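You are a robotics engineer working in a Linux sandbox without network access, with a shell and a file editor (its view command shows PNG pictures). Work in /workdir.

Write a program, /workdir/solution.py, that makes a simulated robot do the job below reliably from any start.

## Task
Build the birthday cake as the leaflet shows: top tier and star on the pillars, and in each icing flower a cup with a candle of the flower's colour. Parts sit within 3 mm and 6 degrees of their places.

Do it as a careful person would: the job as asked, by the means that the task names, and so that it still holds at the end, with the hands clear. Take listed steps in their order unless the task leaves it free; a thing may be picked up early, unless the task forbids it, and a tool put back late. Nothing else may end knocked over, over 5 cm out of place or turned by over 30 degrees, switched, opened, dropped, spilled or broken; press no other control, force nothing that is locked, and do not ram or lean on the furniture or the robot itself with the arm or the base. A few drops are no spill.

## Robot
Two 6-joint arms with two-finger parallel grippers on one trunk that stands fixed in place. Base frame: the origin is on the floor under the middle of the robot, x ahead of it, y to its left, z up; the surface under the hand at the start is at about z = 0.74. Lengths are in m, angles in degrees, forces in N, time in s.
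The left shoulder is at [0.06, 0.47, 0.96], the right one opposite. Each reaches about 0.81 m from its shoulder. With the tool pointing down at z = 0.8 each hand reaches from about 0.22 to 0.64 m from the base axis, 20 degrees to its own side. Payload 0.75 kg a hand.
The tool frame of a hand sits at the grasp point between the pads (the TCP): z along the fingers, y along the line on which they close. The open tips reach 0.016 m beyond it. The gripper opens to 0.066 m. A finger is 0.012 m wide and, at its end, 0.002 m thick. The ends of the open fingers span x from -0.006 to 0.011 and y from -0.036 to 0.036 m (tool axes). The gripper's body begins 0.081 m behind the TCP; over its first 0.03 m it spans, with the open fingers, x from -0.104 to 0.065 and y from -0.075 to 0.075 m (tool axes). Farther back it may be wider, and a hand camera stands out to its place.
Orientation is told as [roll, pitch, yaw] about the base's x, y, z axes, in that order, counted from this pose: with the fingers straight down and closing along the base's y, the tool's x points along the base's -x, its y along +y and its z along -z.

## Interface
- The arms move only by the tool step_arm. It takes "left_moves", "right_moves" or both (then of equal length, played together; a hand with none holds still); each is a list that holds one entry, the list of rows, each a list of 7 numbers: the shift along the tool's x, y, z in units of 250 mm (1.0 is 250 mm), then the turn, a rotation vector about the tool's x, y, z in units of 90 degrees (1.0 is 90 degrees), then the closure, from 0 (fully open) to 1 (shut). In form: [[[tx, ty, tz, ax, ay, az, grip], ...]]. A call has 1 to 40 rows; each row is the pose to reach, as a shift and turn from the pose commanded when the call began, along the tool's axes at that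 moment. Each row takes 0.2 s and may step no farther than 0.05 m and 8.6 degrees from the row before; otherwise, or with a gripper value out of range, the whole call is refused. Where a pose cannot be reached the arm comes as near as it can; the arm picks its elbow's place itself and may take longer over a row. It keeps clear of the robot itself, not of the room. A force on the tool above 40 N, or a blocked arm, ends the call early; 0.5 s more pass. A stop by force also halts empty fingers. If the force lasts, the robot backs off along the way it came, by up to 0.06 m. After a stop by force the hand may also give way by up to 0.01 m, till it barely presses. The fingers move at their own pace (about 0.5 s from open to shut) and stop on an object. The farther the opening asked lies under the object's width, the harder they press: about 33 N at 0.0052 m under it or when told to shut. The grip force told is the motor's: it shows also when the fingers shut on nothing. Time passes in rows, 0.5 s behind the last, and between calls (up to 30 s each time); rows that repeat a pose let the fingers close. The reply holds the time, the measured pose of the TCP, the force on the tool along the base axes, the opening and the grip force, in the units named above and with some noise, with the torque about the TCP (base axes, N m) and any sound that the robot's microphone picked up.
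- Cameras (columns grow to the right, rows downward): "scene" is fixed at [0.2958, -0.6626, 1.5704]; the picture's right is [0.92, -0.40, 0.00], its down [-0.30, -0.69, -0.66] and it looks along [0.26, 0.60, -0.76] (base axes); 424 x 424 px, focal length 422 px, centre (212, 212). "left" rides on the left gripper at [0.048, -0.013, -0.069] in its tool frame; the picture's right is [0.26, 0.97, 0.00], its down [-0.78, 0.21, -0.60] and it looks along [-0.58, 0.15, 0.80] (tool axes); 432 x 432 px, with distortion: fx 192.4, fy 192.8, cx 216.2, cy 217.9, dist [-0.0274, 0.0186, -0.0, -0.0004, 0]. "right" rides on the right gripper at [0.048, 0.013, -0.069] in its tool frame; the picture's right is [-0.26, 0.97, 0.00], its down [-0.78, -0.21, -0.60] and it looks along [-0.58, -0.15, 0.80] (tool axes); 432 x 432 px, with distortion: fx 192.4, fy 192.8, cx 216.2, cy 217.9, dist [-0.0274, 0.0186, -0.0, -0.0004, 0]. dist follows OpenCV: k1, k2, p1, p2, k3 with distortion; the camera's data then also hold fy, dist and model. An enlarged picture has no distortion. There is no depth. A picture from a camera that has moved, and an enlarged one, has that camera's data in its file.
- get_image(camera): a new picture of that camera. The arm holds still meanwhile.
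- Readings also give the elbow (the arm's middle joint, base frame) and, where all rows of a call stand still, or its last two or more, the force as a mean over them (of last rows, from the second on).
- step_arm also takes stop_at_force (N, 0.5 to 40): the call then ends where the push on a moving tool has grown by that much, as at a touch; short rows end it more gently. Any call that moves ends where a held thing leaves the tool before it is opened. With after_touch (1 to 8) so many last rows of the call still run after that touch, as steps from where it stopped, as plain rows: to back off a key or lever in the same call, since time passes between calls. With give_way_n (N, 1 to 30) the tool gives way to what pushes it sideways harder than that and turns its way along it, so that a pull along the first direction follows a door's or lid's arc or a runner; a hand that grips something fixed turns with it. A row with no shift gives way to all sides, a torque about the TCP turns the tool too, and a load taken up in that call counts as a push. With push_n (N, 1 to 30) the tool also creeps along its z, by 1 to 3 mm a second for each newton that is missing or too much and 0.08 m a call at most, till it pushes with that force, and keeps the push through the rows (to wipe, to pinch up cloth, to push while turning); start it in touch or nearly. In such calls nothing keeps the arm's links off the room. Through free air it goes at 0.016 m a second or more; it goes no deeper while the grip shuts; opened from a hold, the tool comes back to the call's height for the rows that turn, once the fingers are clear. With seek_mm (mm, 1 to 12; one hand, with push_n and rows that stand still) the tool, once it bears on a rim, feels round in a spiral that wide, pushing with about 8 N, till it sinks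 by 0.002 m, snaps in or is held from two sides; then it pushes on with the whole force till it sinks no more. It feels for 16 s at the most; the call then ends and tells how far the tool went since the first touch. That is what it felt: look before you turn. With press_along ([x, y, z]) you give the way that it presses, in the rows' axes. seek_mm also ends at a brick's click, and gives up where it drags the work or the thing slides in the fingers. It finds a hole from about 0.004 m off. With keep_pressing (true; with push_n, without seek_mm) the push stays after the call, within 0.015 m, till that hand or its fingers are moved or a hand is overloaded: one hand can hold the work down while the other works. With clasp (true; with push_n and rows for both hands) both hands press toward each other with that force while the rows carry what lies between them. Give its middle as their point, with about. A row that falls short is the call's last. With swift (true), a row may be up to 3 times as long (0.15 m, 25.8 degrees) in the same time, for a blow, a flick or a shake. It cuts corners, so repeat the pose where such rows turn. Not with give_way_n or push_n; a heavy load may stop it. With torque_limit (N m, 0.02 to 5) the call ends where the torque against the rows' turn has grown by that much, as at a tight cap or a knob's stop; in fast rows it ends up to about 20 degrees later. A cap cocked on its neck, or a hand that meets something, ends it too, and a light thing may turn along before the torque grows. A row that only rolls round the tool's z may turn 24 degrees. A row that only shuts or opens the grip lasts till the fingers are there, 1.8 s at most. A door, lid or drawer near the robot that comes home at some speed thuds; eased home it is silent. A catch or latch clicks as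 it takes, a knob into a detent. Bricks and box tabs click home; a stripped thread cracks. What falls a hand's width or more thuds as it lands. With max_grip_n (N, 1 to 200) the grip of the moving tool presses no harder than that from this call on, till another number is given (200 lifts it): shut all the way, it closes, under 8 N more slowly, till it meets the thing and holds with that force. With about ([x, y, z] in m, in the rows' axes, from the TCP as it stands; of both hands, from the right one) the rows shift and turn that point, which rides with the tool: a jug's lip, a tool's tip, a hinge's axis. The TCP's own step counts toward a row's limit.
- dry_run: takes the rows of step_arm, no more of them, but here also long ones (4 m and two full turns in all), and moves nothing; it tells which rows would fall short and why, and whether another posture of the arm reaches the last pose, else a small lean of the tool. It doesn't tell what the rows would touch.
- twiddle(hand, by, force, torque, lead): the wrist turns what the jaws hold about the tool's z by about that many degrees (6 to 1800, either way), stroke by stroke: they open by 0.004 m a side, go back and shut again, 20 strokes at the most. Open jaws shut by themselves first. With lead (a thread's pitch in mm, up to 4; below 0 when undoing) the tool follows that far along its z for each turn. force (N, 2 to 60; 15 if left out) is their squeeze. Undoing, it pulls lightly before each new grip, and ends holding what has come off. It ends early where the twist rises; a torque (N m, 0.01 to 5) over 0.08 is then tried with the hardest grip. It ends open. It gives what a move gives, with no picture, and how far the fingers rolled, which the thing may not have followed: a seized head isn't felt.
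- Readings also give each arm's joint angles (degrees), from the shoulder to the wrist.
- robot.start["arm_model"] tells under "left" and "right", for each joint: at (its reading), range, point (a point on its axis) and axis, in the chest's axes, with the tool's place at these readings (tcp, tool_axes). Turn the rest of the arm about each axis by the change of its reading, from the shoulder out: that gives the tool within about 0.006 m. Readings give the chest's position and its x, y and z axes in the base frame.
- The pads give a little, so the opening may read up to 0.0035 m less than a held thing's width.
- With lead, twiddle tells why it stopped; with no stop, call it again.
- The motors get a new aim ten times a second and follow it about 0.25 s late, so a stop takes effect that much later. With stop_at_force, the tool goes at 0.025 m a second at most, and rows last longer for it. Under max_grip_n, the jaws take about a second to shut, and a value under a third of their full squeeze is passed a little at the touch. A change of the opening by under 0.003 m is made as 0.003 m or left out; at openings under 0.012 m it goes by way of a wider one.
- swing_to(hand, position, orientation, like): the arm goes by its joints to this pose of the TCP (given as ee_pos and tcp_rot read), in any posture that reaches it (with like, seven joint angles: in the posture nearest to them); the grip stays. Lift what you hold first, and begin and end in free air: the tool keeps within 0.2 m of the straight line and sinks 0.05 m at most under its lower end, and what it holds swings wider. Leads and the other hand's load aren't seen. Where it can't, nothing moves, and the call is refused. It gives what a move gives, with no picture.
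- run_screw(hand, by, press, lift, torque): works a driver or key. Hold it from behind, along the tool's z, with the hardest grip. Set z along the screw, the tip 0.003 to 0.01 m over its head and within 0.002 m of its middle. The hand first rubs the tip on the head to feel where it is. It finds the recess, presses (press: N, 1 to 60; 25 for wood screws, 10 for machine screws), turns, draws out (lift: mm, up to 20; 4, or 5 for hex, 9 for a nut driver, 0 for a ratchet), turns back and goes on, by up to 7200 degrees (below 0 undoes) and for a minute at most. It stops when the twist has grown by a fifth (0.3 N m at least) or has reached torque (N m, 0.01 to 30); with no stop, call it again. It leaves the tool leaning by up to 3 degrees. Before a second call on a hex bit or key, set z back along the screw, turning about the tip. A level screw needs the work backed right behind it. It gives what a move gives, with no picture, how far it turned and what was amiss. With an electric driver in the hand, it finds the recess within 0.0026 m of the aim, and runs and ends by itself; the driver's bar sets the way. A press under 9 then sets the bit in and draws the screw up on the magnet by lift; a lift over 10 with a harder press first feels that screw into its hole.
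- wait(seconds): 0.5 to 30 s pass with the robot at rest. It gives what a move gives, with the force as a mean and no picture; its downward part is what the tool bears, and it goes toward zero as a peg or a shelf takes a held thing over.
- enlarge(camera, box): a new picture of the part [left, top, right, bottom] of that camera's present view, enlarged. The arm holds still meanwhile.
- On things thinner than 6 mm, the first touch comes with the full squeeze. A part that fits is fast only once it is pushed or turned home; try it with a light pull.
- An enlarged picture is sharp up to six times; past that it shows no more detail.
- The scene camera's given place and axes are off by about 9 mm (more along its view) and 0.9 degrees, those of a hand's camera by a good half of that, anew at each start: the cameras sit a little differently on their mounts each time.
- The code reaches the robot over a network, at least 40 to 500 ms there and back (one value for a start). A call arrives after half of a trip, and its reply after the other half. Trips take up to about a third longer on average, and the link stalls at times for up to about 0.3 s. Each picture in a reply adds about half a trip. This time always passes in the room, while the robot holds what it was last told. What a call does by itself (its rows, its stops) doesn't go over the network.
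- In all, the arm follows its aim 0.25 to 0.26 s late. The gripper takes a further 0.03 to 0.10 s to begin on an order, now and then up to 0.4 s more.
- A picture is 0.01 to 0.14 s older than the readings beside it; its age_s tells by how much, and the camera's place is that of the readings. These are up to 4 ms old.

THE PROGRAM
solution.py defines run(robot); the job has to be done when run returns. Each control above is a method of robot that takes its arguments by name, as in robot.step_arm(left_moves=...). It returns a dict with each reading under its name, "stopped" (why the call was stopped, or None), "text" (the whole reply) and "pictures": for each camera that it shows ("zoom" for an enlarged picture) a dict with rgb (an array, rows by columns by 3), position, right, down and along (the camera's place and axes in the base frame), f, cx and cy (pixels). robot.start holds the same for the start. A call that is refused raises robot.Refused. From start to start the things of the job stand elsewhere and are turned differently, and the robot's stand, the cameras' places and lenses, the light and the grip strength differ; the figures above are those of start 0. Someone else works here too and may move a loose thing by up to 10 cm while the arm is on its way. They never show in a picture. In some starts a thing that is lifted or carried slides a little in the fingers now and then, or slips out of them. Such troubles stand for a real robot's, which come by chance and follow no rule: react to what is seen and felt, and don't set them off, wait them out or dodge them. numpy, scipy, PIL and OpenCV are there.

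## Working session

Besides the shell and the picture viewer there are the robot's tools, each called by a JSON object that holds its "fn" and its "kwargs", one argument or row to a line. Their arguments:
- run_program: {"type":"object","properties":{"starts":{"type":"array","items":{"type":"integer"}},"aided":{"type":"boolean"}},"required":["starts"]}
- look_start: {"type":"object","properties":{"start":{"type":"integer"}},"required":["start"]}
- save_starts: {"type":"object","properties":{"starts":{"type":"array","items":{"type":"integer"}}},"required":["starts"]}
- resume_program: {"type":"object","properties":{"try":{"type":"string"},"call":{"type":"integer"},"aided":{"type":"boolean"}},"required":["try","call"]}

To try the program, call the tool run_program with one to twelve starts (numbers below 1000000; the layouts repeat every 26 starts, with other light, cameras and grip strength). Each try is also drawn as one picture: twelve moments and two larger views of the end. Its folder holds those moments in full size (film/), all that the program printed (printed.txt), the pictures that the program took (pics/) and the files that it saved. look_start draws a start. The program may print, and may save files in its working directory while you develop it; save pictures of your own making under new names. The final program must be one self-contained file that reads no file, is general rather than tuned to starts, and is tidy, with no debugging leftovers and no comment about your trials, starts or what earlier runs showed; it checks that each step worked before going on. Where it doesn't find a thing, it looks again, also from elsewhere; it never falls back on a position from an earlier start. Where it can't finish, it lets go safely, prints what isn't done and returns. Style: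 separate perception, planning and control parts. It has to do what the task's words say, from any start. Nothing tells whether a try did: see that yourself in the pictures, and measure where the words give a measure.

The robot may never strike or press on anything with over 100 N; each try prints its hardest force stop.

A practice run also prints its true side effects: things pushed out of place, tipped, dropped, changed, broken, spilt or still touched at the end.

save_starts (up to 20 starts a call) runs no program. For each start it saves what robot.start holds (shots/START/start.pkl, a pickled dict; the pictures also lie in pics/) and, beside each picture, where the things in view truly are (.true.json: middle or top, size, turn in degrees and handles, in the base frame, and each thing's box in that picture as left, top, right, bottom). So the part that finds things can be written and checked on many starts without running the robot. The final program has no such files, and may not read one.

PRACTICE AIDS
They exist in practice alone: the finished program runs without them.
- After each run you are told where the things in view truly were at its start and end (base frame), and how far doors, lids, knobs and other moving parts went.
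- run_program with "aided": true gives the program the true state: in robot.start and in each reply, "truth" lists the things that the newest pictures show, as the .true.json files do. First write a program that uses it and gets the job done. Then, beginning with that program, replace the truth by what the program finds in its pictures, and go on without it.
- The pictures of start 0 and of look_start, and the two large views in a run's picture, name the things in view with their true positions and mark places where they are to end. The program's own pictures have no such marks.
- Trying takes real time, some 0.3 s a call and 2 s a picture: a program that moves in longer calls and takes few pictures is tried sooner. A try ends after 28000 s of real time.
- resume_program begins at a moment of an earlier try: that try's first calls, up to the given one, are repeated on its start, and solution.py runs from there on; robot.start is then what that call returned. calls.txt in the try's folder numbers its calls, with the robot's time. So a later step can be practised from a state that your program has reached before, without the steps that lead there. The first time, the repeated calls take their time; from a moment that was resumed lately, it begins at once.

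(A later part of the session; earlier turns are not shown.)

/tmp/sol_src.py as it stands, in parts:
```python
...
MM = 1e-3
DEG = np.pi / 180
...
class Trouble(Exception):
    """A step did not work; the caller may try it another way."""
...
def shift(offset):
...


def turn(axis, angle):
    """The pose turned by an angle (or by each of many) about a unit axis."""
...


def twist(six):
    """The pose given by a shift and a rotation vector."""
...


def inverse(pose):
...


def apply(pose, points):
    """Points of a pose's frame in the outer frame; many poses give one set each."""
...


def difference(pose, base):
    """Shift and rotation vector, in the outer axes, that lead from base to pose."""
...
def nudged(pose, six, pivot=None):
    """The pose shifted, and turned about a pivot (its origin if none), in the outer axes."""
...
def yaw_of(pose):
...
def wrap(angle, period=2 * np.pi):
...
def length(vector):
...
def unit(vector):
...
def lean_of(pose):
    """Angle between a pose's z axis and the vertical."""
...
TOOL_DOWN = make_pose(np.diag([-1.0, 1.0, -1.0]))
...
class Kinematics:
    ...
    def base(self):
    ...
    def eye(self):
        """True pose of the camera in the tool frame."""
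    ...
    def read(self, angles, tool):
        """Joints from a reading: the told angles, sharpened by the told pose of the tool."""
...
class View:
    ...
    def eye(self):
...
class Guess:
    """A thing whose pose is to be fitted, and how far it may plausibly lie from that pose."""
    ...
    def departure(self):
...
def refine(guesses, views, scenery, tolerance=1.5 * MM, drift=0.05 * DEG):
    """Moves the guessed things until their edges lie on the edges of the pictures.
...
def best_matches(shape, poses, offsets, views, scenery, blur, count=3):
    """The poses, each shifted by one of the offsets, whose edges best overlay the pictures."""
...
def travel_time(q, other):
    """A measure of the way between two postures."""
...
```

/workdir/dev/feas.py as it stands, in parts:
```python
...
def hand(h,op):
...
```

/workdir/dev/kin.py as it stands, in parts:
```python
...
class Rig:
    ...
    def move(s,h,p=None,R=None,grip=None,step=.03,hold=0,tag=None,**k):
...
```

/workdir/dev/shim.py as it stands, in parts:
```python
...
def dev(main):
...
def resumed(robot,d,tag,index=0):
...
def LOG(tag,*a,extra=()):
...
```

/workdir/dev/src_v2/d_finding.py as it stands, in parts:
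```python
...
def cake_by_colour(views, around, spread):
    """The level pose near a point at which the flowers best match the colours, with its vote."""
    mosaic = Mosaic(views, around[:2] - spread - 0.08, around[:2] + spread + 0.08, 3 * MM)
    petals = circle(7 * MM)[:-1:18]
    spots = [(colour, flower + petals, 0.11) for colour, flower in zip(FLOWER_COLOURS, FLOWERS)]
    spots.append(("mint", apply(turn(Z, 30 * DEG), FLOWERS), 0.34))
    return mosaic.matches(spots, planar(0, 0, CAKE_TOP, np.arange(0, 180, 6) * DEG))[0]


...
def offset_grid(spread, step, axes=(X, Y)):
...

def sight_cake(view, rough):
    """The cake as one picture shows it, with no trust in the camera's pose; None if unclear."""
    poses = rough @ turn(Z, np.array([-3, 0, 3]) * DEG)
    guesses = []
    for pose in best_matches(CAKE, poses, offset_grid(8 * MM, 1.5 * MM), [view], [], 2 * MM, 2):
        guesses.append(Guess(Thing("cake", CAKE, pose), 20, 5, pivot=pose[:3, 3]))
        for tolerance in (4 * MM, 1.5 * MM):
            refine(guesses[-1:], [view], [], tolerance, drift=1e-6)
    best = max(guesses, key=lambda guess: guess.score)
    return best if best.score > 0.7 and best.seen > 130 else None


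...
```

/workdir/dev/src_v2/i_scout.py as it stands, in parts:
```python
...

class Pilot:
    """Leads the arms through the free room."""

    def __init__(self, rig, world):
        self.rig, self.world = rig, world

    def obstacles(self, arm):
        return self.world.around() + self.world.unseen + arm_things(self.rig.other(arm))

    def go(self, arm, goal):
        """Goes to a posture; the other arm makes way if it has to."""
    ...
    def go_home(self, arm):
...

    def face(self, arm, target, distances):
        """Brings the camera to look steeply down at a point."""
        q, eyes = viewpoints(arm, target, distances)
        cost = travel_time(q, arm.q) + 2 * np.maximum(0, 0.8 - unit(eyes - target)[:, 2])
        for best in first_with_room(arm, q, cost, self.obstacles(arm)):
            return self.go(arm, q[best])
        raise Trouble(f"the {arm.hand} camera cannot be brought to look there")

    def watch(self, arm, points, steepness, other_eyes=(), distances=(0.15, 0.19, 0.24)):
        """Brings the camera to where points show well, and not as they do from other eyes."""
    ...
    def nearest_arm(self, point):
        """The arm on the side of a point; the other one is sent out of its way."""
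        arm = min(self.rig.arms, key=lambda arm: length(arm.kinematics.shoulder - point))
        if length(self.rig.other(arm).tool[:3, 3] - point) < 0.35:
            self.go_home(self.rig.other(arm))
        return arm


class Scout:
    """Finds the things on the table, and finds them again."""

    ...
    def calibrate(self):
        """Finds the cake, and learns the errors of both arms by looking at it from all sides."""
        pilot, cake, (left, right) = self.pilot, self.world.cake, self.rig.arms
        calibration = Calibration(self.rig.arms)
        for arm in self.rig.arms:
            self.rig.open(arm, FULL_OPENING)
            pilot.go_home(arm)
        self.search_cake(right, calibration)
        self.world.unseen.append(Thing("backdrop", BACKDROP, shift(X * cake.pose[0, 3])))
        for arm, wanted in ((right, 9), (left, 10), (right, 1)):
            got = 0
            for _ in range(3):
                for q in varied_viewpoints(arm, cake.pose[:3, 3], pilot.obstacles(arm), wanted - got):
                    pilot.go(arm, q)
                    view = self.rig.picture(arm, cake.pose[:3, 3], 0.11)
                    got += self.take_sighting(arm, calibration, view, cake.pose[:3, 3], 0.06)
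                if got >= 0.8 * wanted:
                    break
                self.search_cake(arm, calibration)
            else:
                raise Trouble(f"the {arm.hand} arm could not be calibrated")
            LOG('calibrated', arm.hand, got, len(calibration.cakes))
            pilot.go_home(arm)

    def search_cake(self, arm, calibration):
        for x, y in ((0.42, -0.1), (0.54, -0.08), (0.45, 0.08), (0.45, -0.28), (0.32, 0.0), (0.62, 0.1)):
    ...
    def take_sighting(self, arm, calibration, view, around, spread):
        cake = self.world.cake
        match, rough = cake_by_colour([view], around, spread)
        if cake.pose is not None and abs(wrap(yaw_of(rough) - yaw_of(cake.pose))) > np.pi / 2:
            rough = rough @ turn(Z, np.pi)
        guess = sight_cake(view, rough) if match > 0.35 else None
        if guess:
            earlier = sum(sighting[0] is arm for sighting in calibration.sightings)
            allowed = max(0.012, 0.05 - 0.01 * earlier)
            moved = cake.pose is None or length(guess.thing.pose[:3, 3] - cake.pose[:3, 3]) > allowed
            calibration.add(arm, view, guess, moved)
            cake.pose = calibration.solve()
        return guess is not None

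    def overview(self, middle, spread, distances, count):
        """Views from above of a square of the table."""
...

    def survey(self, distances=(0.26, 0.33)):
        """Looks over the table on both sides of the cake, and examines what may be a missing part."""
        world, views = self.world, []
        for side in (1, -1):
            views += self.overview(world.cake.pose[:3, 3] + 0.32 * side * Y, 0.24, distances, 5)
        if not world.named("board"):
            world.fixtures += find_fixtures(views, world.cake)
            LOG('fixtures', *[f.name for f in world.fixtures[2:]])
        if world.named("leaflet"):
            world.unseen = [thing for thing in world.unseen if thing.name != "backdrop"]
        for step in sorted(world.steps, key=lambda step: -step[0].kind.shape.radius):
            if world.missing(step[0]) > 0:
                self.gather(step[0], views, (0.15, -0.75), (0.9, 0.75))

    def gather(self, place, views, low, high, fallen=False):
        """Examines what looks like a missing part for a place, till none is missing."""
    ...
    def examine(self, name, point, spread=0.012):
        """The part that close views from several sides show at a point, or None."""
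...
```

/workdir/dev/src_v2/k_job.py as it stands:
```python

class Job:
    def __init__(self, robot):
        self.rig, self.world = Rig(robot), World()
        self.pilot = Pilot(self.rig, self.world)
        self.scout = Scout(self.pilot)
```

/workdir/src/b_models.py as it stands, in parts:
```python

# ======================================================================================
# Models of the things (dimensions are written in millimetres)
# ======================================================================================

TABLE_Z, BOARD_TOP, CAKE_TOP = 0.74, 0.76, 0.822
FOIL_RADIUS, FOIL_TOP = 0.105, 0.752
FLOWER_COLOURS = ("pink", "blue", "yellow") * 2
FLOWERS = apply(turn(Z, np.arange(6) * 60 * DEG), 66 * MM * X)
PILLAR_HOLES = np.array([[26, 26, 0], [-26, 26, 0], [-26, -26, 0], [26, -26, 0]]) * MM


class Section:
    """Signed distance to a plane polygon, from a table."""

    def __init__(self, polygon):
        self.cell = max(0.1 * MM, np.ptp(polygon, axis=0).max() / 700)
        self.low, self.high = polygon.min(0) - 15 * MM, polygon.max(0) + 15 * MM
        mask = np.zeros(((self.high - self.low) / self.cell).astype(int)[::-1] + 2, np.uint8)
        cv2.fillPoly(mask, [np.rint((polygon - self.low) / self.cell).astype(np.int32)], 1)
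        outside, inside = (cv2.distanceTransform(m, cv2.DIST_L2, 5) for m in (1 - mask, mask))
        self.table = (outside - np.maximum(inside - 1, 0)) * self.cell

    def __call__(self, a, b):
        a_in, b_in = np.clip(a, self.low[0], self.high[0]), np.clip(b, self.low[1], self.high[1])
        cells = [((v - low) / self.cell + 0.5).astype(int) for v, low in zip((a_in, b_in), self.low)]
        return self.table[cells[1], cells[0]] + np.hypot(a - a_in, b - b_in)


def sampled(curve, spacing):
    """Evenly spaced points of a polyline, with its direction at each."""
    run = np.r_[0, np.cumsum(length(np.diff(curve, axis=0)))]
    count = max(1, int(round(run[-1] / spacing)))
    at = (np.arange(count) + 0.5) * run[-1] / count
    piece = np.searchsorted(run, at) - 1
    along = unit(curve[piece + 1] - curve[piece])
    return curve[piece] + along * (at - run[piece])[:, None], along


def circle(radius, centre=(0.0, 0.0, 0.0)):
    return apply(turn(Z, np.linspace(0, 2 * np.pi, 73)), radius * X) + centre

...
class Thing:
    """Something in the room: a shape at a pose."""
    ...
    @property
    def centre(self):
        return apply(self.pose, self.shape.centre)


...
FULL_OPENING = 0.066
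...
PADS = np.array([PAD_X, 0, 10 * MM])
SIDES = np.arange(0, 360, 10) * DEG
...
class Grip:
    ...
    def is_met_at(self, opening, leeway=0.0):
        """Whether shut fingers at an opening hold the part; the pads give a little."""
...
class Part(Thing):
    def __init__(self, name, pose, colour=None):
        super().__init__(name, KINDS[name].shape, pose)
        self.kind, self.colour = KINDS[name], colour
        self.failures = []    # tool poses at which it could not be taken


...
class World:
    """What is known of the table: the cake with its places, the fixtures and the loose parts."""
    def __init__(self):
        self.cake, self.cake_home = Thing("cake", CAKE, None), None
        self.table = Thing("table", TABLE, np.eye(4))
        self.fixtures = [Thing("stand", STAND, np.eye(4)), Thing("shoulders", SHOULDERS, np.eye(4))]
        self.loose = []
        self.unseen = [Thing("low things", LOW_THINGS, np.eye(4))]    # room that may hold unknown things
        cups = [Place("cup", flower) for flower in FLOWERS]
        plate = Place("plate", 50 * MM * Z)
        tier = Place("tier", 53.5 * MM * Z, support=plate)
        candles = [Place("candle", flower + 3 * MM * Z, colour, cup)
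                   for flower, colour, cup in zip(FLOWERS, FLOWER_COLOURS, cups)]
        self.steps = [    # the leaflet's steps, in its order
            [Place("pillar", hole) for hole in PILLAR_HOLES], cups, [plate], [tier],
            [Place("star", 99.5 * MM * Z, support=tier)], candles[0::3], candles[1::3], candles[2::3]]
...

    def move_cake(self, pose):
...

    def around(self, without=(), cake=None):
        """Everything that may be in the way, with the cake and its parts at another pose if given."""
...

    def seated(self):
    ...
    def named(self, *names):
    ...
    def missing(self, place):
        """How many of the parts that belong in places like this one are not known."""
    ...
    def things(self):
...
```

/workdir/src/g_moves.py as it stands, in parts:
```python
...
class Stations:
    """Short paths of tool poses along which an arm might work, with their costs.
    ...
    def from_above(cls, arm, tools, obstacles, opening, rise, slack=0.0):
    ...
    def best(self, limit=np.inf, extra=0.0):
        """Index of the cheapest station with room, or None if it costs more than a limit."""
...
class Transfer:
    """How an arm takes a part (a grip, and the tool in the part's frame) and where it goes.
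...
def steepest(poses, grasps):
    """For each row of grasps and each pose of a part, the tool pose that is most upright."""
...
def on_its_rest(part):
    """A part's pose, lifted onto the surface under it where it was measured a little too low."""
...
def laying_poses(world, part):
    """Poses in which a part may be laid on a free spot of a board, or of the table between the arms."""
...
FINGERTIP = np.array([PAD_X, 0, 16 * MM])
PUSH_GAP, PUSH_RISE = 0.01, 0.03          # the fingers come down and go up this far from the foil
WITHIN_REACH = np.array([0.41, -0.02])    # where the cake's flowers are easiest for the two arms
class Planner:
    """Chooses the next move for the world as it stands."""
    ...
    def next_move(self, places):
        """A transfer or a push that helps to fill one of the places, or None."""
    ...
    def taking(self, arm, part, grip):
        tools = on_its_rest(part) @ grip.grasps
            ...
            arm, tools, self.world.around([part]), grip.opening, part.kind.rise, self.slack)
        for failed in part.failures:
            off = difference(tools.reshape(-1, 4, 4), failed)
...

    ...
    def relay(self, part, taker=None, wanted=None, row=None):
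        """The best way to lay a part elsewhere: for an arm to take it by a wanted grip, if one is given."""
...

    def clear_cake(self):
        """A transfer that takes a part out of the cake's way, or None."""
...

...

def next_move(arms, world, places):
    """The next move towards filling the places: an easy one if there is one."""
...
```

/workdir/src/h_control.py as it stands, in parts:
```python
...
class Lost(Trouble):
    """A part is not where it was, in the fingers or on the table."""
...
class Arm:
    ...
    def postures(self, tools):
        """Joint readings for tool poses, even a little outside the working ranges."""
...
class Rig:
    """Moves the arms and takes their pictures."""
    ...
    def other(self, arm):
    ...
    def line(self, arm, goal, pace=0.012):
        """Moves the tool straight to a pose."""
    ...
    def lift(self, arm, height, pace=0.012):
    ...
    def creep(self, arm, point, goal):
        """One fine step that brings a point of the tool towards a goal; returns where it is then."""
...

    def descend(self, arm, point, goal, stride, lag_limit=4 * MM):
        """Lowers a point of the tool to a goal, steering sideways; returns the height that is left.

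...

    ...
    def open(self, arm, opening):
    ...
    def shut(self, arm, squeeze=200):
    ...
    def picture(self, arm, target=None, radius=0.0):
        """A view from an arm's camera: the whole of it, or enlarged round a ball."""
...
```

```bash
cd /workdir; python3 - <<'E'
def sub(f,a,b,n=1):
    s=open(f).read(); assert a in s,(f,a); open(f,'w').write(s.replace(a,b,n))
def cut(f,a,b,new=''):
    s=open(f).read(); i=s.index(a); j=s.index(b,i) if b else len(s); open(f,'w').write(s[:i]+new+s[j:])
f='src/b_models.py'
sub(f,'''        self.failures = []    # tool poses at which it could not be taken
''','')
sub(f,'''        self.loose = []
''','''        self.loose = []
        self.failures = []    # tool poses at which a part could not be taken
''')
sub(f,'''    def around(self, without=(), cake=None):''','''    def seat(self, place):
        """Where a part belongs now: over the axis of the part that takes it up, if there is one."""
        pose = self.cake.pose @ place.local
        if place.support and place.support.part:
            mouth = place.local[2, 3] - place.support.local[2, 3] + place.kind.depth
            pose[:2, 3] = apply(place.support.part.pose, mouth * Z)[:2]
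        return pose

    def open_places(self):
        """The empty places of the first step that is not finished."""
        return next(filter(None, ([place for place in step if not place.part] for step in self.steps)), [])

    def around(self, without=(), cake=None):''')
f='src/h_control.py'
cut(f,'    def descend(','    def centre(','''    def feed(self, arm, point, goal, stride, ahead=-Z, lag_limit=4 * MM):
        """Feeds a point of the tool ahead to a goal, steering sideways; returns the way that is left.

        The joints never turn back. A tool that falls behind is bearing on something, and ends it.
        """
        left, lag = (goal - apply(arm.tool, point)) @ ahead, 0.0
        for _ in range(40):
            if left < 0.6 * MM or lag > lag_limit:
                break
            step, before = min(left, np.clip(left / 2, 2 * MM, stride)), left
            here = self.creep(arm, point, goal - (left - step) * ahead)
            left = (goal - here) @ ahead
            lag = max(0.0, lag + step - 1.3 * (before - left))
            LOG('   down', (here - goal) / MM, lag / MM)
        return left

    def lower(self, arm, point, goal):
        """Comes down on a tool pose from above; returns the height that is left."""
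        height = (arm.tool - goal)[2, 3]
        for sunk in (0.007, 0.014):
            self.line(arm, shift((height - sunk) * Z) @ goal)
        return self.feed(arm, point, apply(goal, point), 0.01)

''')
f='src/g_moves.py'
sub(f,'for failed in part.failures:','for failed in self.world.failures:')
sub(f,'''    def clear_cake(self):''','''    def onward(self, arm, places, planned=None):
        """The best way on for a held part: to one of the places, with little turning of the hand."""
        part, offers = arm.load, []
        for place in places:
            seat, symmetry = self.world.seat(place), part.kind.symmetry
            turns = SIDES[::len(SIDES) // symmetry] if symmetry else SIDES
            first = 0 if symmetry else yaw_of(part.pose if planned is None else planned) - yaw_of(seat)
            goals = seat @ turn(Z, first + turns)
            stations = Stations.from_above(arm, goals @ inverse(arm.hold), self.world.around(),
                                           arm.grip.opening, part.kind.rise, self.slack)
            away = np.nan_to_num(travel_time(stations.q[:, -1], arm.q))
            if index := stations.best(self.limit, 4 * np.minimum(away, 0.1) + 0.3 * away):
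                offers.append(Transfer(arm, part, arm.grip, None, goals[index], place, stations.cost[index]))
        return min(offers, key=lambda offer: offer.cost, default=None)

    def setting_down(self, arm):
        """The best way to lay a held part down anywhere, from as low as the hand can go."""
        part = arm.load
        grasps = turn(Z, SIDES[::18] if part.name == "star" else SIDES) @ inverse(arm.hold)
        tools = steepest(laying_poses(self.world, part), grasps[None])[0]
        for drop in (0.002, 0.01, 0.025):
            stations = Stations.from_above(arm, shift(drop * Z) @ tools, self.world.around(),
                                           arm.grip.opening, part.kind.rise, self.slack)
            if index := stations.best(self.limit):
                goal = shift((drop - 0.002) * Z) @ tools[index] @ arm.hold
                return Transfer(arm, part, arm.grip, None, goal, None, stations.cost[index])
        return None

    def clear_cake(self):''')
cut(f,'def next_move(arms','','''def easiest(arms, world, question):
    """The first answer to a question from planners that put up with more and more."""
    for limit, slack in ((2.2, 0.0), (3.5, 1.5 * MM), (7.0, 3.5 * MM)):
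        if answer := question(Planner(arms, world, limit, slack)):
            return answer
    raise Trouble("no move was found that has room")
''')
f='src/d_finding.py'
sub(f,'petals = circle(7 * MM)[:-1:18]','petals = circle(9 * MM)[:-1:12]')
sub(f,'def sight_cake(view, rough):','''def fit_held(part, tool, views, scenery):
    """The best fit of a held part, which may have slid and swung between the pads."""
    pads, axes = apply(tool, PADS), tool[:3, :3]
    swung = np.array([nudged(part.pose, np.r_[0, 0, 0, axes[:, 1] * angle], pads) for angle in np.arange(-42, 43, 6) * DEG])
    slides = offset_grid(12 * MM, 1.2 * MM, (axes[:, 0], axes[:, 2]))
    guesses = []
    for pose in [part.pose] + best_matches(part.shape, swung, slides, views, scenery, 1.2 * MM, 2):
        guesses.append(Guess(Thing(part.name, part.shape, pose), (2, 0.7, 2), (1.5, 4, 1.5), axes, pads))
        refine(guesses[-1:], views, scenery, 2 * MM)
    return max(guesses, key=lambda guess: guess.score + 0.06 * (guess is guesses[0]))


def facing_like(pose, earlier):
    """The cake looks the same after half a turn: the one of its two poses that is like an earlier one."""
    if earlier is not None and abs(wrap(yaw_of(pose) - yaw_of(earlier))) > np.pi / 2:
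        return pose @ turn(Z, np.pi)
    return pose


def sight_cake(view, rough):''')
f='src/i_scout.py'
sub(f,'''        if cake.pose is not None and abs(wrap(yaw_of(rough) - yaw_of(cake.pose))) > np.pi / 2:
            rough = rough @ turn(Z, np.pi)
        guess = sight_cake(view, rough) if''','''        guess = sight_cake(view, facing_like(rough, cake.pose)) if''')
sub(f,'''    def face(self''','''    def hover(self, arm, tool, height):
        self.go(arm, arm.postures(shift(height * Z) @ tool))

    def face(self''')
sub(f,'''            LOG('calibrated', arm.hand, got, len(calibration.cakes))
            pilot.go_home(arm)
''','''            LOG('calibrated', arm.hand, got, len(calibration.cakes))
            pilot.go_home(arm)
        self.world.cake_home = cake.pose[:3, 3].copy()
''')
open(f,'a').write('''
    def locate_cake(self, arm):
        """Finds the cake again, with all that sits on it, after it has been moved."""
        world, views = self.world, []
        for distances, spread in (((0.2, 0.25), 0.03), ((0.28, 0.34), 0.14), ((0.28, 0.34), 0.2), ((0.2, 0.25), 0.2)):
            expected = world.cake.pose
            self.pilot.watch(arm, apply(expected, FLOWERS), 0.85, [view.eye for view in views[-1:]], distances)
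            views.append(self.rig.picture(arm, expected[:3, 3], 0.09 + spread))
            match, rough = cake_by_colour(views[-2:], expected[:3, 3], spread)
            if match > 0.3:
                world.move_cake(facing_like(rough, expected))
                for tolerance in (4 * MM, 1.5 * MM):
                    guess = Guess(world.cake, (4, 4, 0.3), (0.05, 0.05, 4), pivot=world.cake.pose[:3, 3])
                    self.refit([guess], views[-1:], tolerance)
                LOG('cake', float(match), guess, difference(world.cake.pose, expected), views[-1])
                if guess.score > 0.5 and guess.seen > 80:
                    return
                world.move_cake(expected)
        raise Trouble("the cake was not found")

    def refit(self, guesses, views, tolerance):
        """Refines guesses; seated parts that are not among them go along with the cake."""
        world, before = self.world, self.world.cake.pose
        refine(guesses, views, world.things() + [arm.load for arm in self.rig.arms if arm.load], tolerance)
        for part in set(world.seated()) - {guess.thing for guess in guesses}:
            part.pose = world.cake.pose @ inverse(before) @ part.pose

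    def confirm(self, arm, part):
        """Checks that a loose part is still where it was seen, and corrects its pose."""
        view = self.rig.picture(arm, part.centre, part.shape.radius + 8 * MM)
        guess = Guess(Part(part.name, part.pose), (2, 2, 0.5), (0.7, 0.7, 4))
        refine([guess], [view], self.world.around([part]), 2.5 * MM)
        LOG('confirm', guess, guess.departure(), view)
        if guess.seen > 20 and guess.score < 0.55:
            raise Lost(part, "is no longer where it was")
        part.pose = guess.thing.pose

    def measure(self, part, place, guess_for):
        """Measures with both cameras a part and the place for it; guess_for sets up the part's guess."""
        world = self.world
        middle = (part.centre + world.seat(place)[:3, 3]) / 2
        views = [self.rig.picture(arm, middle, max(0.055, part.shape.radius + 0.015)) for arm in self.rig.arms]
        guess = guess_for(views)
        bases = [Guess(world.cake, (1, 1, 0.3), (0.05, 0.05, 0.5), pivot=world.cake.pose[:3, 3])]
        if place.support:
            bases.append(Guess(place.support.part, (1, 1, 0.5), 0.5))
        self.refit([guess] + bases, views, 2 * MM)
        LOG('measure', *[x for g in [guess] + bases for x in (g, g.departure())], *views)
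        if sum(base.seen for base in bases) > 40 and all(base.score < 0.35 for base in bases):
            raise CakeMoved("the cake is no longer where it was")
        return guess

    def measure_held(self, arm, place):
        part = arm.load

        def guess_for(views):
            part.pose = fit_held(part, arm.tool, views, self.world.things()).thing.pose
            return Guess(part, (2, 0.7, 2), (1.5, 4, 1.5), arm.tool[:3, :3], apply(arm.tool, PADS))

        guess = self.measure(part, place, guess_for)
        LOG('slid', difference(part.pose, arm.tool @ arm.hold))
        if guess.score < 0.4:
            raise Trouble(f"the {part.name} does not show well in the fingers")
        arm.hold = inverse(arm.tool) @ part.pose

    def sits(self, place):
        """Whether a place's part is seen to sit as it should."""
        part = place.part
        guess = self.measure(part, place, lambda views: Guess(part, 2, 3))
        off = difference(part.pose, self.world.seat(place))
        twisted = wrap(yaw_of(part.pose) - yaw_of(self.world.cake.pose), 2 * np.pi / (part.kind.symmetry or 1e3))
        LOG('sits', off[:3] / MM, float(lean_of(part.pose) / DEG), float(twisted / DEG))
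        return guess.score > 0.45 and length(off[:3]) < 2.5 * MM and max(lean_of(part.pose), abs(twisted)) < 5.5 * DEG

    def search(self, part):
        """Looks for a part that was lost: where it was last, round about, and all over the table."""
        world, point = self.world, apply(part.pose, part.kind.middle)
        place = next(place for place in world.places if (place.name, place.colour) == (part.name, part.colour))
        if point[2] < BOARD_TOP + 0.04 and (found := self.examine(part.name, point)):
            world.loose.append(found)
        for spread, distances in ((0.13, (0.18, 0.22)), (0.25, (0.24, 0.3))):
            if world.missing(place) > 0:
                views = self.overview(point, spread, distances, 4)
                self.gather(place, views, point[:2] - 1.3 * spread, point[:2] + 1.3 * spread, True)
''')
sub(f,'class Pilot:','''class CakeMoved(Trouble):
    """The cake is not where it was."""


class Pilot:''')
sub(f,'''        for step in sorted(world.steps, key=lambda step: -step[0].kind.shape.radius):
            if world.missing(step[0]) > 0:
                self.gather(step[0], views, (0.15, -0.75), (0.9, 0.75))
''','''        for step in sorted(world.steps, key=lambda step: -step[0].kind.shape.radius):
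            if world.missing(step[0]) > 0:
                self.gather(step[0], views, (0.15, -0.75), (0.9, 0.75), fallen)
''')
sub(f,'def survey(self, distances=(0.26, 0.33)):','def survey(self, distances=(0.26, 0.33), fallen=False):')
open('src/j_handling.py','w').write('''

# ======================================================================================
# The job: handling the parts and the cake
# ======================================================================================

class Handler:
    """Takes the parts, puts them in or lays them down, and pushes the cake."""

    def __init__(self, scout):
        self.scout, self.pilot, self.rig, self.world = scout, scout.pilot, scout.rig, scout.world

    def take(self, transfer):
        rig, arm, part, grip = self.rig, transfer.arm, transfer.part, transfer.grip
        self.pilot.make_way(arm, part.centre)
        rig.open(arm, grip.opening)
        self.pilot.hover(arm, on_its_rest(part) @ transfer.grasp, part.kind.rise)
        self.scout.confirm(arm, part)
        goal = on_its_rest(part) @ transfer.grasp
        left = rig.lower(arm, PADS, goal)
        if left < 4 * MM:
            rig.shut(arm, part.kind.squeeze)
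        LOG('gripped', part.name, difference(arm.tool, goal), arm.opening)
        if left >= 4 * MM or not grip.is_met_at(arm.opening):
            self.world.failures.append(goal)
            self.let_go(arm, grip.opening, part.kind.rise)
            raise Lost(part, "could not be taken")
        self.world.loose.remove(part)
        within_pads = difference(inverse(arm.tool) @ goal, np.eye(4)) * [1, 0, 1, 0, 1, 0]
        arm.load, arm.grip, arm.hold = part, grip, twist(within_pads) @ inverse(transfer.grasp)
        rig.lift(arm, part.kind.rise, 0.008)

    def let_go(self, arm, opening, rise):
        self.rig.open(arm, opening)
        self.rig.lift(arm, rise)

    def lay(self, transfer):
        """Lays the held part down, and sees where it has come to rest."""
        arm, part = transfer.arm, transfer.part
        tool = shift(1 * MM * Z) @ transfer.goal @ inverse(arm.hold)
        self.pilot.make_way(arm, tool[:3, 3])
        self.pilot.hover(arm, tool, part.kind.rise)
        self.rig.lower(arm, PADS, tool)
        LOG('laid', difference(arm.tool, tool))
        part.pose = shift((transfer.goal - part.pose)[2, 3] * Z) @ part.pose
        pose = part.pose
        self.world.loose.append(part)
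        self.let_go(arm, arm.grip.opening, part.kind.rise)
        part.pose = pose
        self.scout.confirm(arm, part)

    def put(self, transfer):
        """Puts the held part in its place, and sees that it sits."""
        arm, part, place = transfer.arm, transfer.part, transfer.place
        turned = self.align(transfer)
        if not self.insert(arm, place, turned):
            self.rig.line(arm, shift(part.kind.rise * Z) @ self.world.seat(place) @ turned @ inverse(arm.hold))
            raise Trouble(f"the {place} did not go in")
        self.rig.open(arm, arm.grip.opening)
        part.pose, place.part = self.world.seat(place) @ turned, part
        self.rig.lift(arm, part.kind.rise)
        if not self.scout.sits(place):
            place.part = None
            raise Lost(part, "does not sit in its place")

    def align(self, transfer):
        """Brings the held part over its place, seen by both cameras; returns its turn in the place."""
        arm, part, place, rise = transfer.arm, transfer.part, transfer.place, transfer.part.kind.rise
        for _ in range(3):
            turned = turn(Z, yaw_of(transfer.goal) - yaw_of(self.world.cake.pose))
            self.pilot.hover(arm, transfer.goal @ inverse(arm.hold), rise)
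            seat = transfer.goal[:3, 3]
            shown = [part.centre + 0.3 * part.shape.radius * Z] if part.name in ("plate", "tier") else [
                seat + (part.kind.depth + part.shape.corners[:, 2].min()) * Z + height * Z for height in (0.005, 0.015, 0.03)]
            own_eye = (arm.tool @ arm.kinematics.eye())[:3, 3]
            self.pilot.watch(self.rig.other(arm), np.array(shown), 0.5, [own_eye], (0.17, 0.21, 0.26, 0.32))
            self.scout.measure_held(arm, place)
            planned = self.world.seat(place) @ turned
            transfer = easiest(self.rig.arms, self.world, lambda planner: planner.onward(arm, [place], planned))
            change = difference(shift(rise * Z) @ transfer.goal, part.pose)
            if length(change[:3]) < 10 * MM and length(change[3:]) < 8 * DEG:
                return turn(Z, yaw_of(transfer.goal) - yaw_of(self.world.cake.pose))
        raise Trouble(f"the {part.name} could not be brought over its place")

    def insert(self, arm, place, turned):
        """Feeds the held part down into its place; returns whether it went in."""
        rig, part, depth = self.rig, arm.load, place.kind.depth

        def over_seat(height):
            return shift(height * Z) @ self.world.seat(place) @ turned

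        for gap in (0.013, 0.009):
            rig.line(arm, over_seat(depth + gap) @ inverse(arm.hold))
        self.scout.measure_held(arm, place)
        LOG('aligned', difference(part.pose, over_seat(depth + gap)))
        if lean_of(part.pose) > 4 * DEG:
            return False
        tip = part.shape.corners[:, 2].min() * Z
        point = apply(arm.hold, tip)
        rig.feed(arm, point, apply(over_seat(depth + 4 * MM), tip), 0.003)
        if rig.centre(arm, point, apply(over_seat(depth), tip), 0.5 * MM) > 1.2 * MM:
            return False
        left = rig.feed(arm, point, apply(over_seat(-1 * MM), tip), 0.004) - 1 * MM
        LOG('in', left / MM, difference(part.pose, over_seat(0)))
        return left < 0.45 * depth

    def push(self, push):
        """Slides the cake by its foil, and sees where it has got to."""
        rig, arm, ahead, cake = self.rig, push.arm, unit(push.way), self.world.cake
        back = shift(-PUSH_GAP * ahead)
        self.pilot.go_home(rig.other(arm))
        rig.shut(arm)
        self.pilot.hover(arm, back @ push.tool, PUSH_RISE)
        if rig.lower(arm, FINGERTIP, back @ push.tool) < 3 * MM:
            left = rig.feed(arm, FINGERTIP, apply(push.tool, FINGERTIP) + push.way, 0.012, ahead, 0.015)
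            self.world.move_cake(shift(ahead * max(0.0, length(push.way) - left - 2 * MM)) @ cake.pose)
            rig.line(arm, back @ arm.tool)
        rig.lift(arm, PUSH_RISE)
        rig.open(arm, FULL_OPENING)
        self.scout.locate_cake(arm)
''')
sub('src/i_scout.py','''        arm = min(self.rig.arms, key=lambda arm: length(arm.kinematics.shoulder - point))
        if length(self.rig.other(arm).tool[:3, 3] - point) < 0.35:
            self.go_home(self.rig.other(arm))
        return arm
''','''        arm = min(self.rig.arms, key=lambda arm: length(arm.kinematics.shoulder - point))
        self.make_way(arm, point)
        return arm

    def make_way(self, arm, point):
        if length(self.rig.other(arm).tool[:3, 3] - point) < 0.35:
            self.go_home(self.rig.other(arm))
''')
open('src/k_job.py','w').write('''

class Job:
    """Builds the cake move by move, and gets over setbacks."""

    MOVES, SETBACKS = 110, 40

    def __init__(self, robot):
        self.rig, self.world = Rig(robot), World()
        self.pilot = Pilot(self.rig, self.world)
        self.scout = Scout(self.pilot)
        self.handler = Handler(self.scout)

    def plan(self, question):
        return easiest(self.rig.arms, self.world, question)

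    def carry_out(self, move):
        if isinstance(move, Push):
            LOG('PUSH', move.arm.hand, move.way / MM)
            return self.handler.push(move)
        LOG('TRANSFER', move.arm.hand, move.part.name, move.part.centre / MM, move.place, move.goal[:3, 3] / MM, float(move.cost),
            (move.part.kind.grips + move.part.kind.other_grips).index(move.grip))
        if not move.arm.load:
            self.handler.take(move)
        if move.place:
            self.handler.put(move)
        else:
            self.handler.lay(move)
''')
E
cat > dev/x7.py <<'E'
def patch(job):
    W=job.world; N=World(); W.steps,W.places=N.steps,N.places; W.cake_home=W.cake.pose[:3,3].copy(); W.unseen=[]; W.failures=[]
    for a in job.rig.arms: a.grip=None
    job.handler=Handler(job.scout)
def main(robot):
    job,r=resumed(robot,'018_start27','surveyed'); patch(job); rig,W,pilot=job.rig,job.world,job.pilot
    L,R=rig.arms
    for c in W.named('candle')[:3]:
        try:
            g=c.kind.grips[1]; lean=lean_of(TOOL_DOWN@steepest(c.kind.stances[0][None],g.grasps))[:,0]; row=int(np.argmin(abs(lean-20*DEG)))
            job.carry_out(job.plan(lambda p:p.relay(c,R,g,row)))
        except Lost as e:
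            print('#',e); W.loose.remove(c); job.scout.search(c); c=W.loose[-1]; LOG('found',c.centre/MM)
        try: job.carry_out(job.plan(lambda p:Planner([R],W,p.limit+2,p.slack).relay(c)))
        except Trouble as e: print('#',e)
    for _ in range(2): job.carry_out(job.plan(lambda p:p.push(WITHIN_REACH,.06)))
    job.carry_out(job.plan(lambda p:p.push(W.cake_home,.09)))
run=dev(main)
E
dev/build.sh x7.py
```

```text
(no output)
```

{"fn": "resume_program", "kwargs": {
  "try": "018_start27",
  "call": 172
}}

```text
start 27: the program ran to its end; ended at 563 s after 147 calls; force stops 0; side effects: none; picture: runs/024_start27/film.png
truly, at the start (base frame, m): iced birthday cake middle [0.509, 0.029, 0.781], turned 60.0 degrees; spiked pillar middle [0.381, -0.223, 0.789], turned -83.0 degrees; spiked pillar middle [0.441, -0.216, 0.789], turned -83.0 degrees; spiked pillar middle [0.388, -0.278, 0.789], turned -83.0 degrees; spiked pillar middle [0.447, -0.27, 0.789], turned -83.0 degrees; separator plate middle [0.558, -0.232, 0.774], turned -83.0 degrees; small top tier middle [0.451, -0.347, 0.784], turned -83.0 degrees; gold star topper middle [0.6, -0.328, 0.774], turned -83.0 degrees; candle cup middle [0.361, 0.169, 0.747], turned -20.0 degrees; pink striped candle middle [0.53, 0.415, 0.773], turned -90.0 degrees; candle cup middle [0.419, 0.209, 0.747], turned 177.0 degrees; blue striped candle middle [0.595, 0.35, 0.773], turned -90.0 degrees; candle cup middle [0.54, 0.159, 0.747], turned 178.0 degrees; yellow striped candle middle [0.53, 0.285, 0.773], turned -90.0 degrees; candle cup middle [0.338, 0.345, 0.747], turned 1.0 degrees; pink striped candle middle [0.595, 0.285, 0.773], turned -90.0 degrees
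truly, at the end (base frame, m): iced birthday cake middle [0.511, 0.036, 0.781], turned 64.0 degrees; spiked pillar middle [0.381, -0.223, 0.789], turned -83.0 degrees; spiked pillar middle [0.441, -0.216, 0.789], turned -83.0 degrees; spiked pillar middle [0.388, -0.278, 0.789], turned -83.0 degrees; spiked pillar middle [0.447, -0.27, 0.789], turned -83.0 degrees; separator plate middle [0.558, -0.232, 0.774], turned -83.0 degrees; small top tier middle [0.451, -0.347, 0.784], turned -83.0 degrees; gold star topper middle [0.6, -0.328, 0.774], turned -83.0 degrees; candle cup middle [0.361, 0.169, 0.747], turned -20.0 degrees; pink striped candle middle [0.332, -0.042, 0.743], turned -130.0 degrees; candle cup middle [0.419, 0.209, 0.747], turned 177.0 degrees; blue striped candle middle [0.595, 0.35, 0.773], turned -90.0 degrees; candle cup middle [0.54, 0.159, 0.747], turned 178.0 degrees; yellow striped candle middle [0.53, 0.285, 0.773], turned -90.0 degrees; candle cup middle [0.338, 0.345, 0.747], turned 1.0 degrees; pink striped candle middle [0.33, 0.037, 0.743], turned -11.0 degrees
# no move was found that has room
# no move was found that has room
# no move was found that has room

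calls 147 pics 9 sim 563 real 140 in calls 120
```

```bash
cd /workdir; cat runs/024_start27/full.txt
```

```text
0 TRANSFER left candle 594.1 285.8 775.5; None 324.4 8.0 743.0; 3.15 1
3 confirm [0.95/125] 0.5 0.6 -0.3 / -0.0 -0.0 -0.0;
d: -0.4 -0.2 8.7; 0 d: 0.2 -0.1 4.8; 0 d: -0.1 0.1 2.0; 0 d: 0.1 -0.1 -0.3; 0 10 gripped candle 0.5 -0.4 -0.2 / 0.2 -0.2 0.4; 0.0046
d: 0.3 -0.9 9.6; 0 d: -0.3 -0.2 3.5; 0 d: -0.1 0.1 0.7; 0 d: 0.1 -0.1 0.4; 0.30 20 laid 0.1 -0.0 0.3 / -0.6 -0.3 0.1;
23 confirm [0.93/173] -0.3 0.3 -0.6 / 0.2 -0.0 -0.7;
# no move was found that has room
23 TRANSFER left candle 529.1 415.8 775.8; None 354.9 -60.9 743.0; 2.97 1
27 confirm [0.94/124] 0.2 0.5 -0.2 / -0.1 -0.0 0.0;
d: -0.1 -0.0 7.5; 0 d: -0.3 -0.1 2.9; 0 d: 0.3 0.1 1.4; 0.06407 d: -0.2 -0.1 -0.2; 0 34 gripped candle -0.1 -0.1 -0.3 / 0.4 -0.3 0.2; 0.0046
d: -0.3 1.3 6.2; 0 d: 0.7 -1.2 3.1; 0 d: -0.7 0.2 0.5; 0 43 laid -0.7 0.3 0.4 / -0.5 -0.1 0.0;
46 confirm [0.94/172] 0.1 0.3 -0.7 / 0.1 0.1 -0.5;
# no move was found that has room
46 TRANSFER left candle 529.3 351.8 773.6; None 434.9 -140.9 743.0; 3.12 1
51 confirm [0.95/125] -0.4 -2.1 1.5 / 0.2 -0.2 0.0;
d: 1.4 0.0 8.1; 0 d: -0.2 -0.2 3.1; 0 d: -0.6 -0.1 0.8; 0 d: 0.7 0.0 -0.2; 0 58 gripped candle 0.7 0.0 -0.3 / 0.0 -0.4 0.2; 0.0043
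d: 0.8 1.0 8.2; 0 d: -0.9 1.4 3.1; 0 d: -0.3 -0.3 0.5; 0 68 laid -0.3 -0.3 0.5 / -0.3 0.1 0.0;
71 confirm [0.96/173] -0.2 -0.9 -0.8 / 0.3 0.3 -0.5;
# no move was found that has room
71 PUSH left -46.0 -38.6 0.0;
d: 0.1 -0.1 7.6; 0 d: 0.1 -0.4 3.6; 0 d: 0.6 -0.2 1.1; 0 d: -1.4 0.5 -1.9; 0 d: 45.6 38.4 -0.9; 0 d: 44.3 35.8 6.2; 8.46 d: 40.5 32.1 5.2; 13.65 d: 30.1 23.3 3.0; 7.99 d: 20.3 17.0 0.1; 4.92 d: 12.0 10.3 -0.6; 3.00 d: 6.9 5.5 -0.3; 1.80 d: 5.4 3.9 -0.3; 3.46 d: 2.3 2.0 -0.5; 2.06 d: 1.8 1.7 -0.2; 3.37 d: 1.5 1.5 -0.1; 4.88 d: -0.2 -0.3 -0.1; 3.67 100 cake 0.71 [0.98/313] -3.7 3.5 0.0 / -0.0 0.0 1.3;
100 PUSH right -15.3 12.9 0.0;
d: -0.2 -0.3 6.8; 0 d: -0.4 0.9 3.7; 0 d: 1.3 -0.4 2.3; 0.14 d: 0.5 -0.4 -0.1; 0 d: 14.3 -14.7 -1.5; 0 d: 14.5 -13.4 -1.0; 9.34 d: 7.3 -5.7 0.4; 5.57 d: 6.6 -5.5 0.7; 9.33 d: 4.6 -1.9 1.4; 8.64 d: 3.2 -2.9 0.6; 10.49 d: 1.1 0.4 0.4; 7.83 d: 0.4 0.1 0.6; 7.90 123 cake 0.69 [0.99/336] 0.8 0.2 -0.0 / 0.0 -0.0 -0.2;
123 PUSH left 65.8 23.9 0.0;
d: 0.2 0.3 5.9; 0 d: -0.5 -0.6 2.5; 0 d: -0.3 -0.7 0.4; 0 d: -64.1 -23.6 -0.6; 0 d: -62.6 -25.0 -0.5; 10.80 d: -50.7 -19.0 1.4; 5.58 d: -44.2 -17.4 -0.0; 8.98 d: -29.2 -10.0 0.3; 0 d: -16.5 -6.9 1.4; 0 d: -8.1 -4.6 1.4; 0 d: -7.2 -3.3 -1.3; 2.84 d: 1.7 2.8 0.7; 0 147 cake 0.70 [0.98/320] -2.6 5.0 -0.1 / -0.0 -0.0 3.1;
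```

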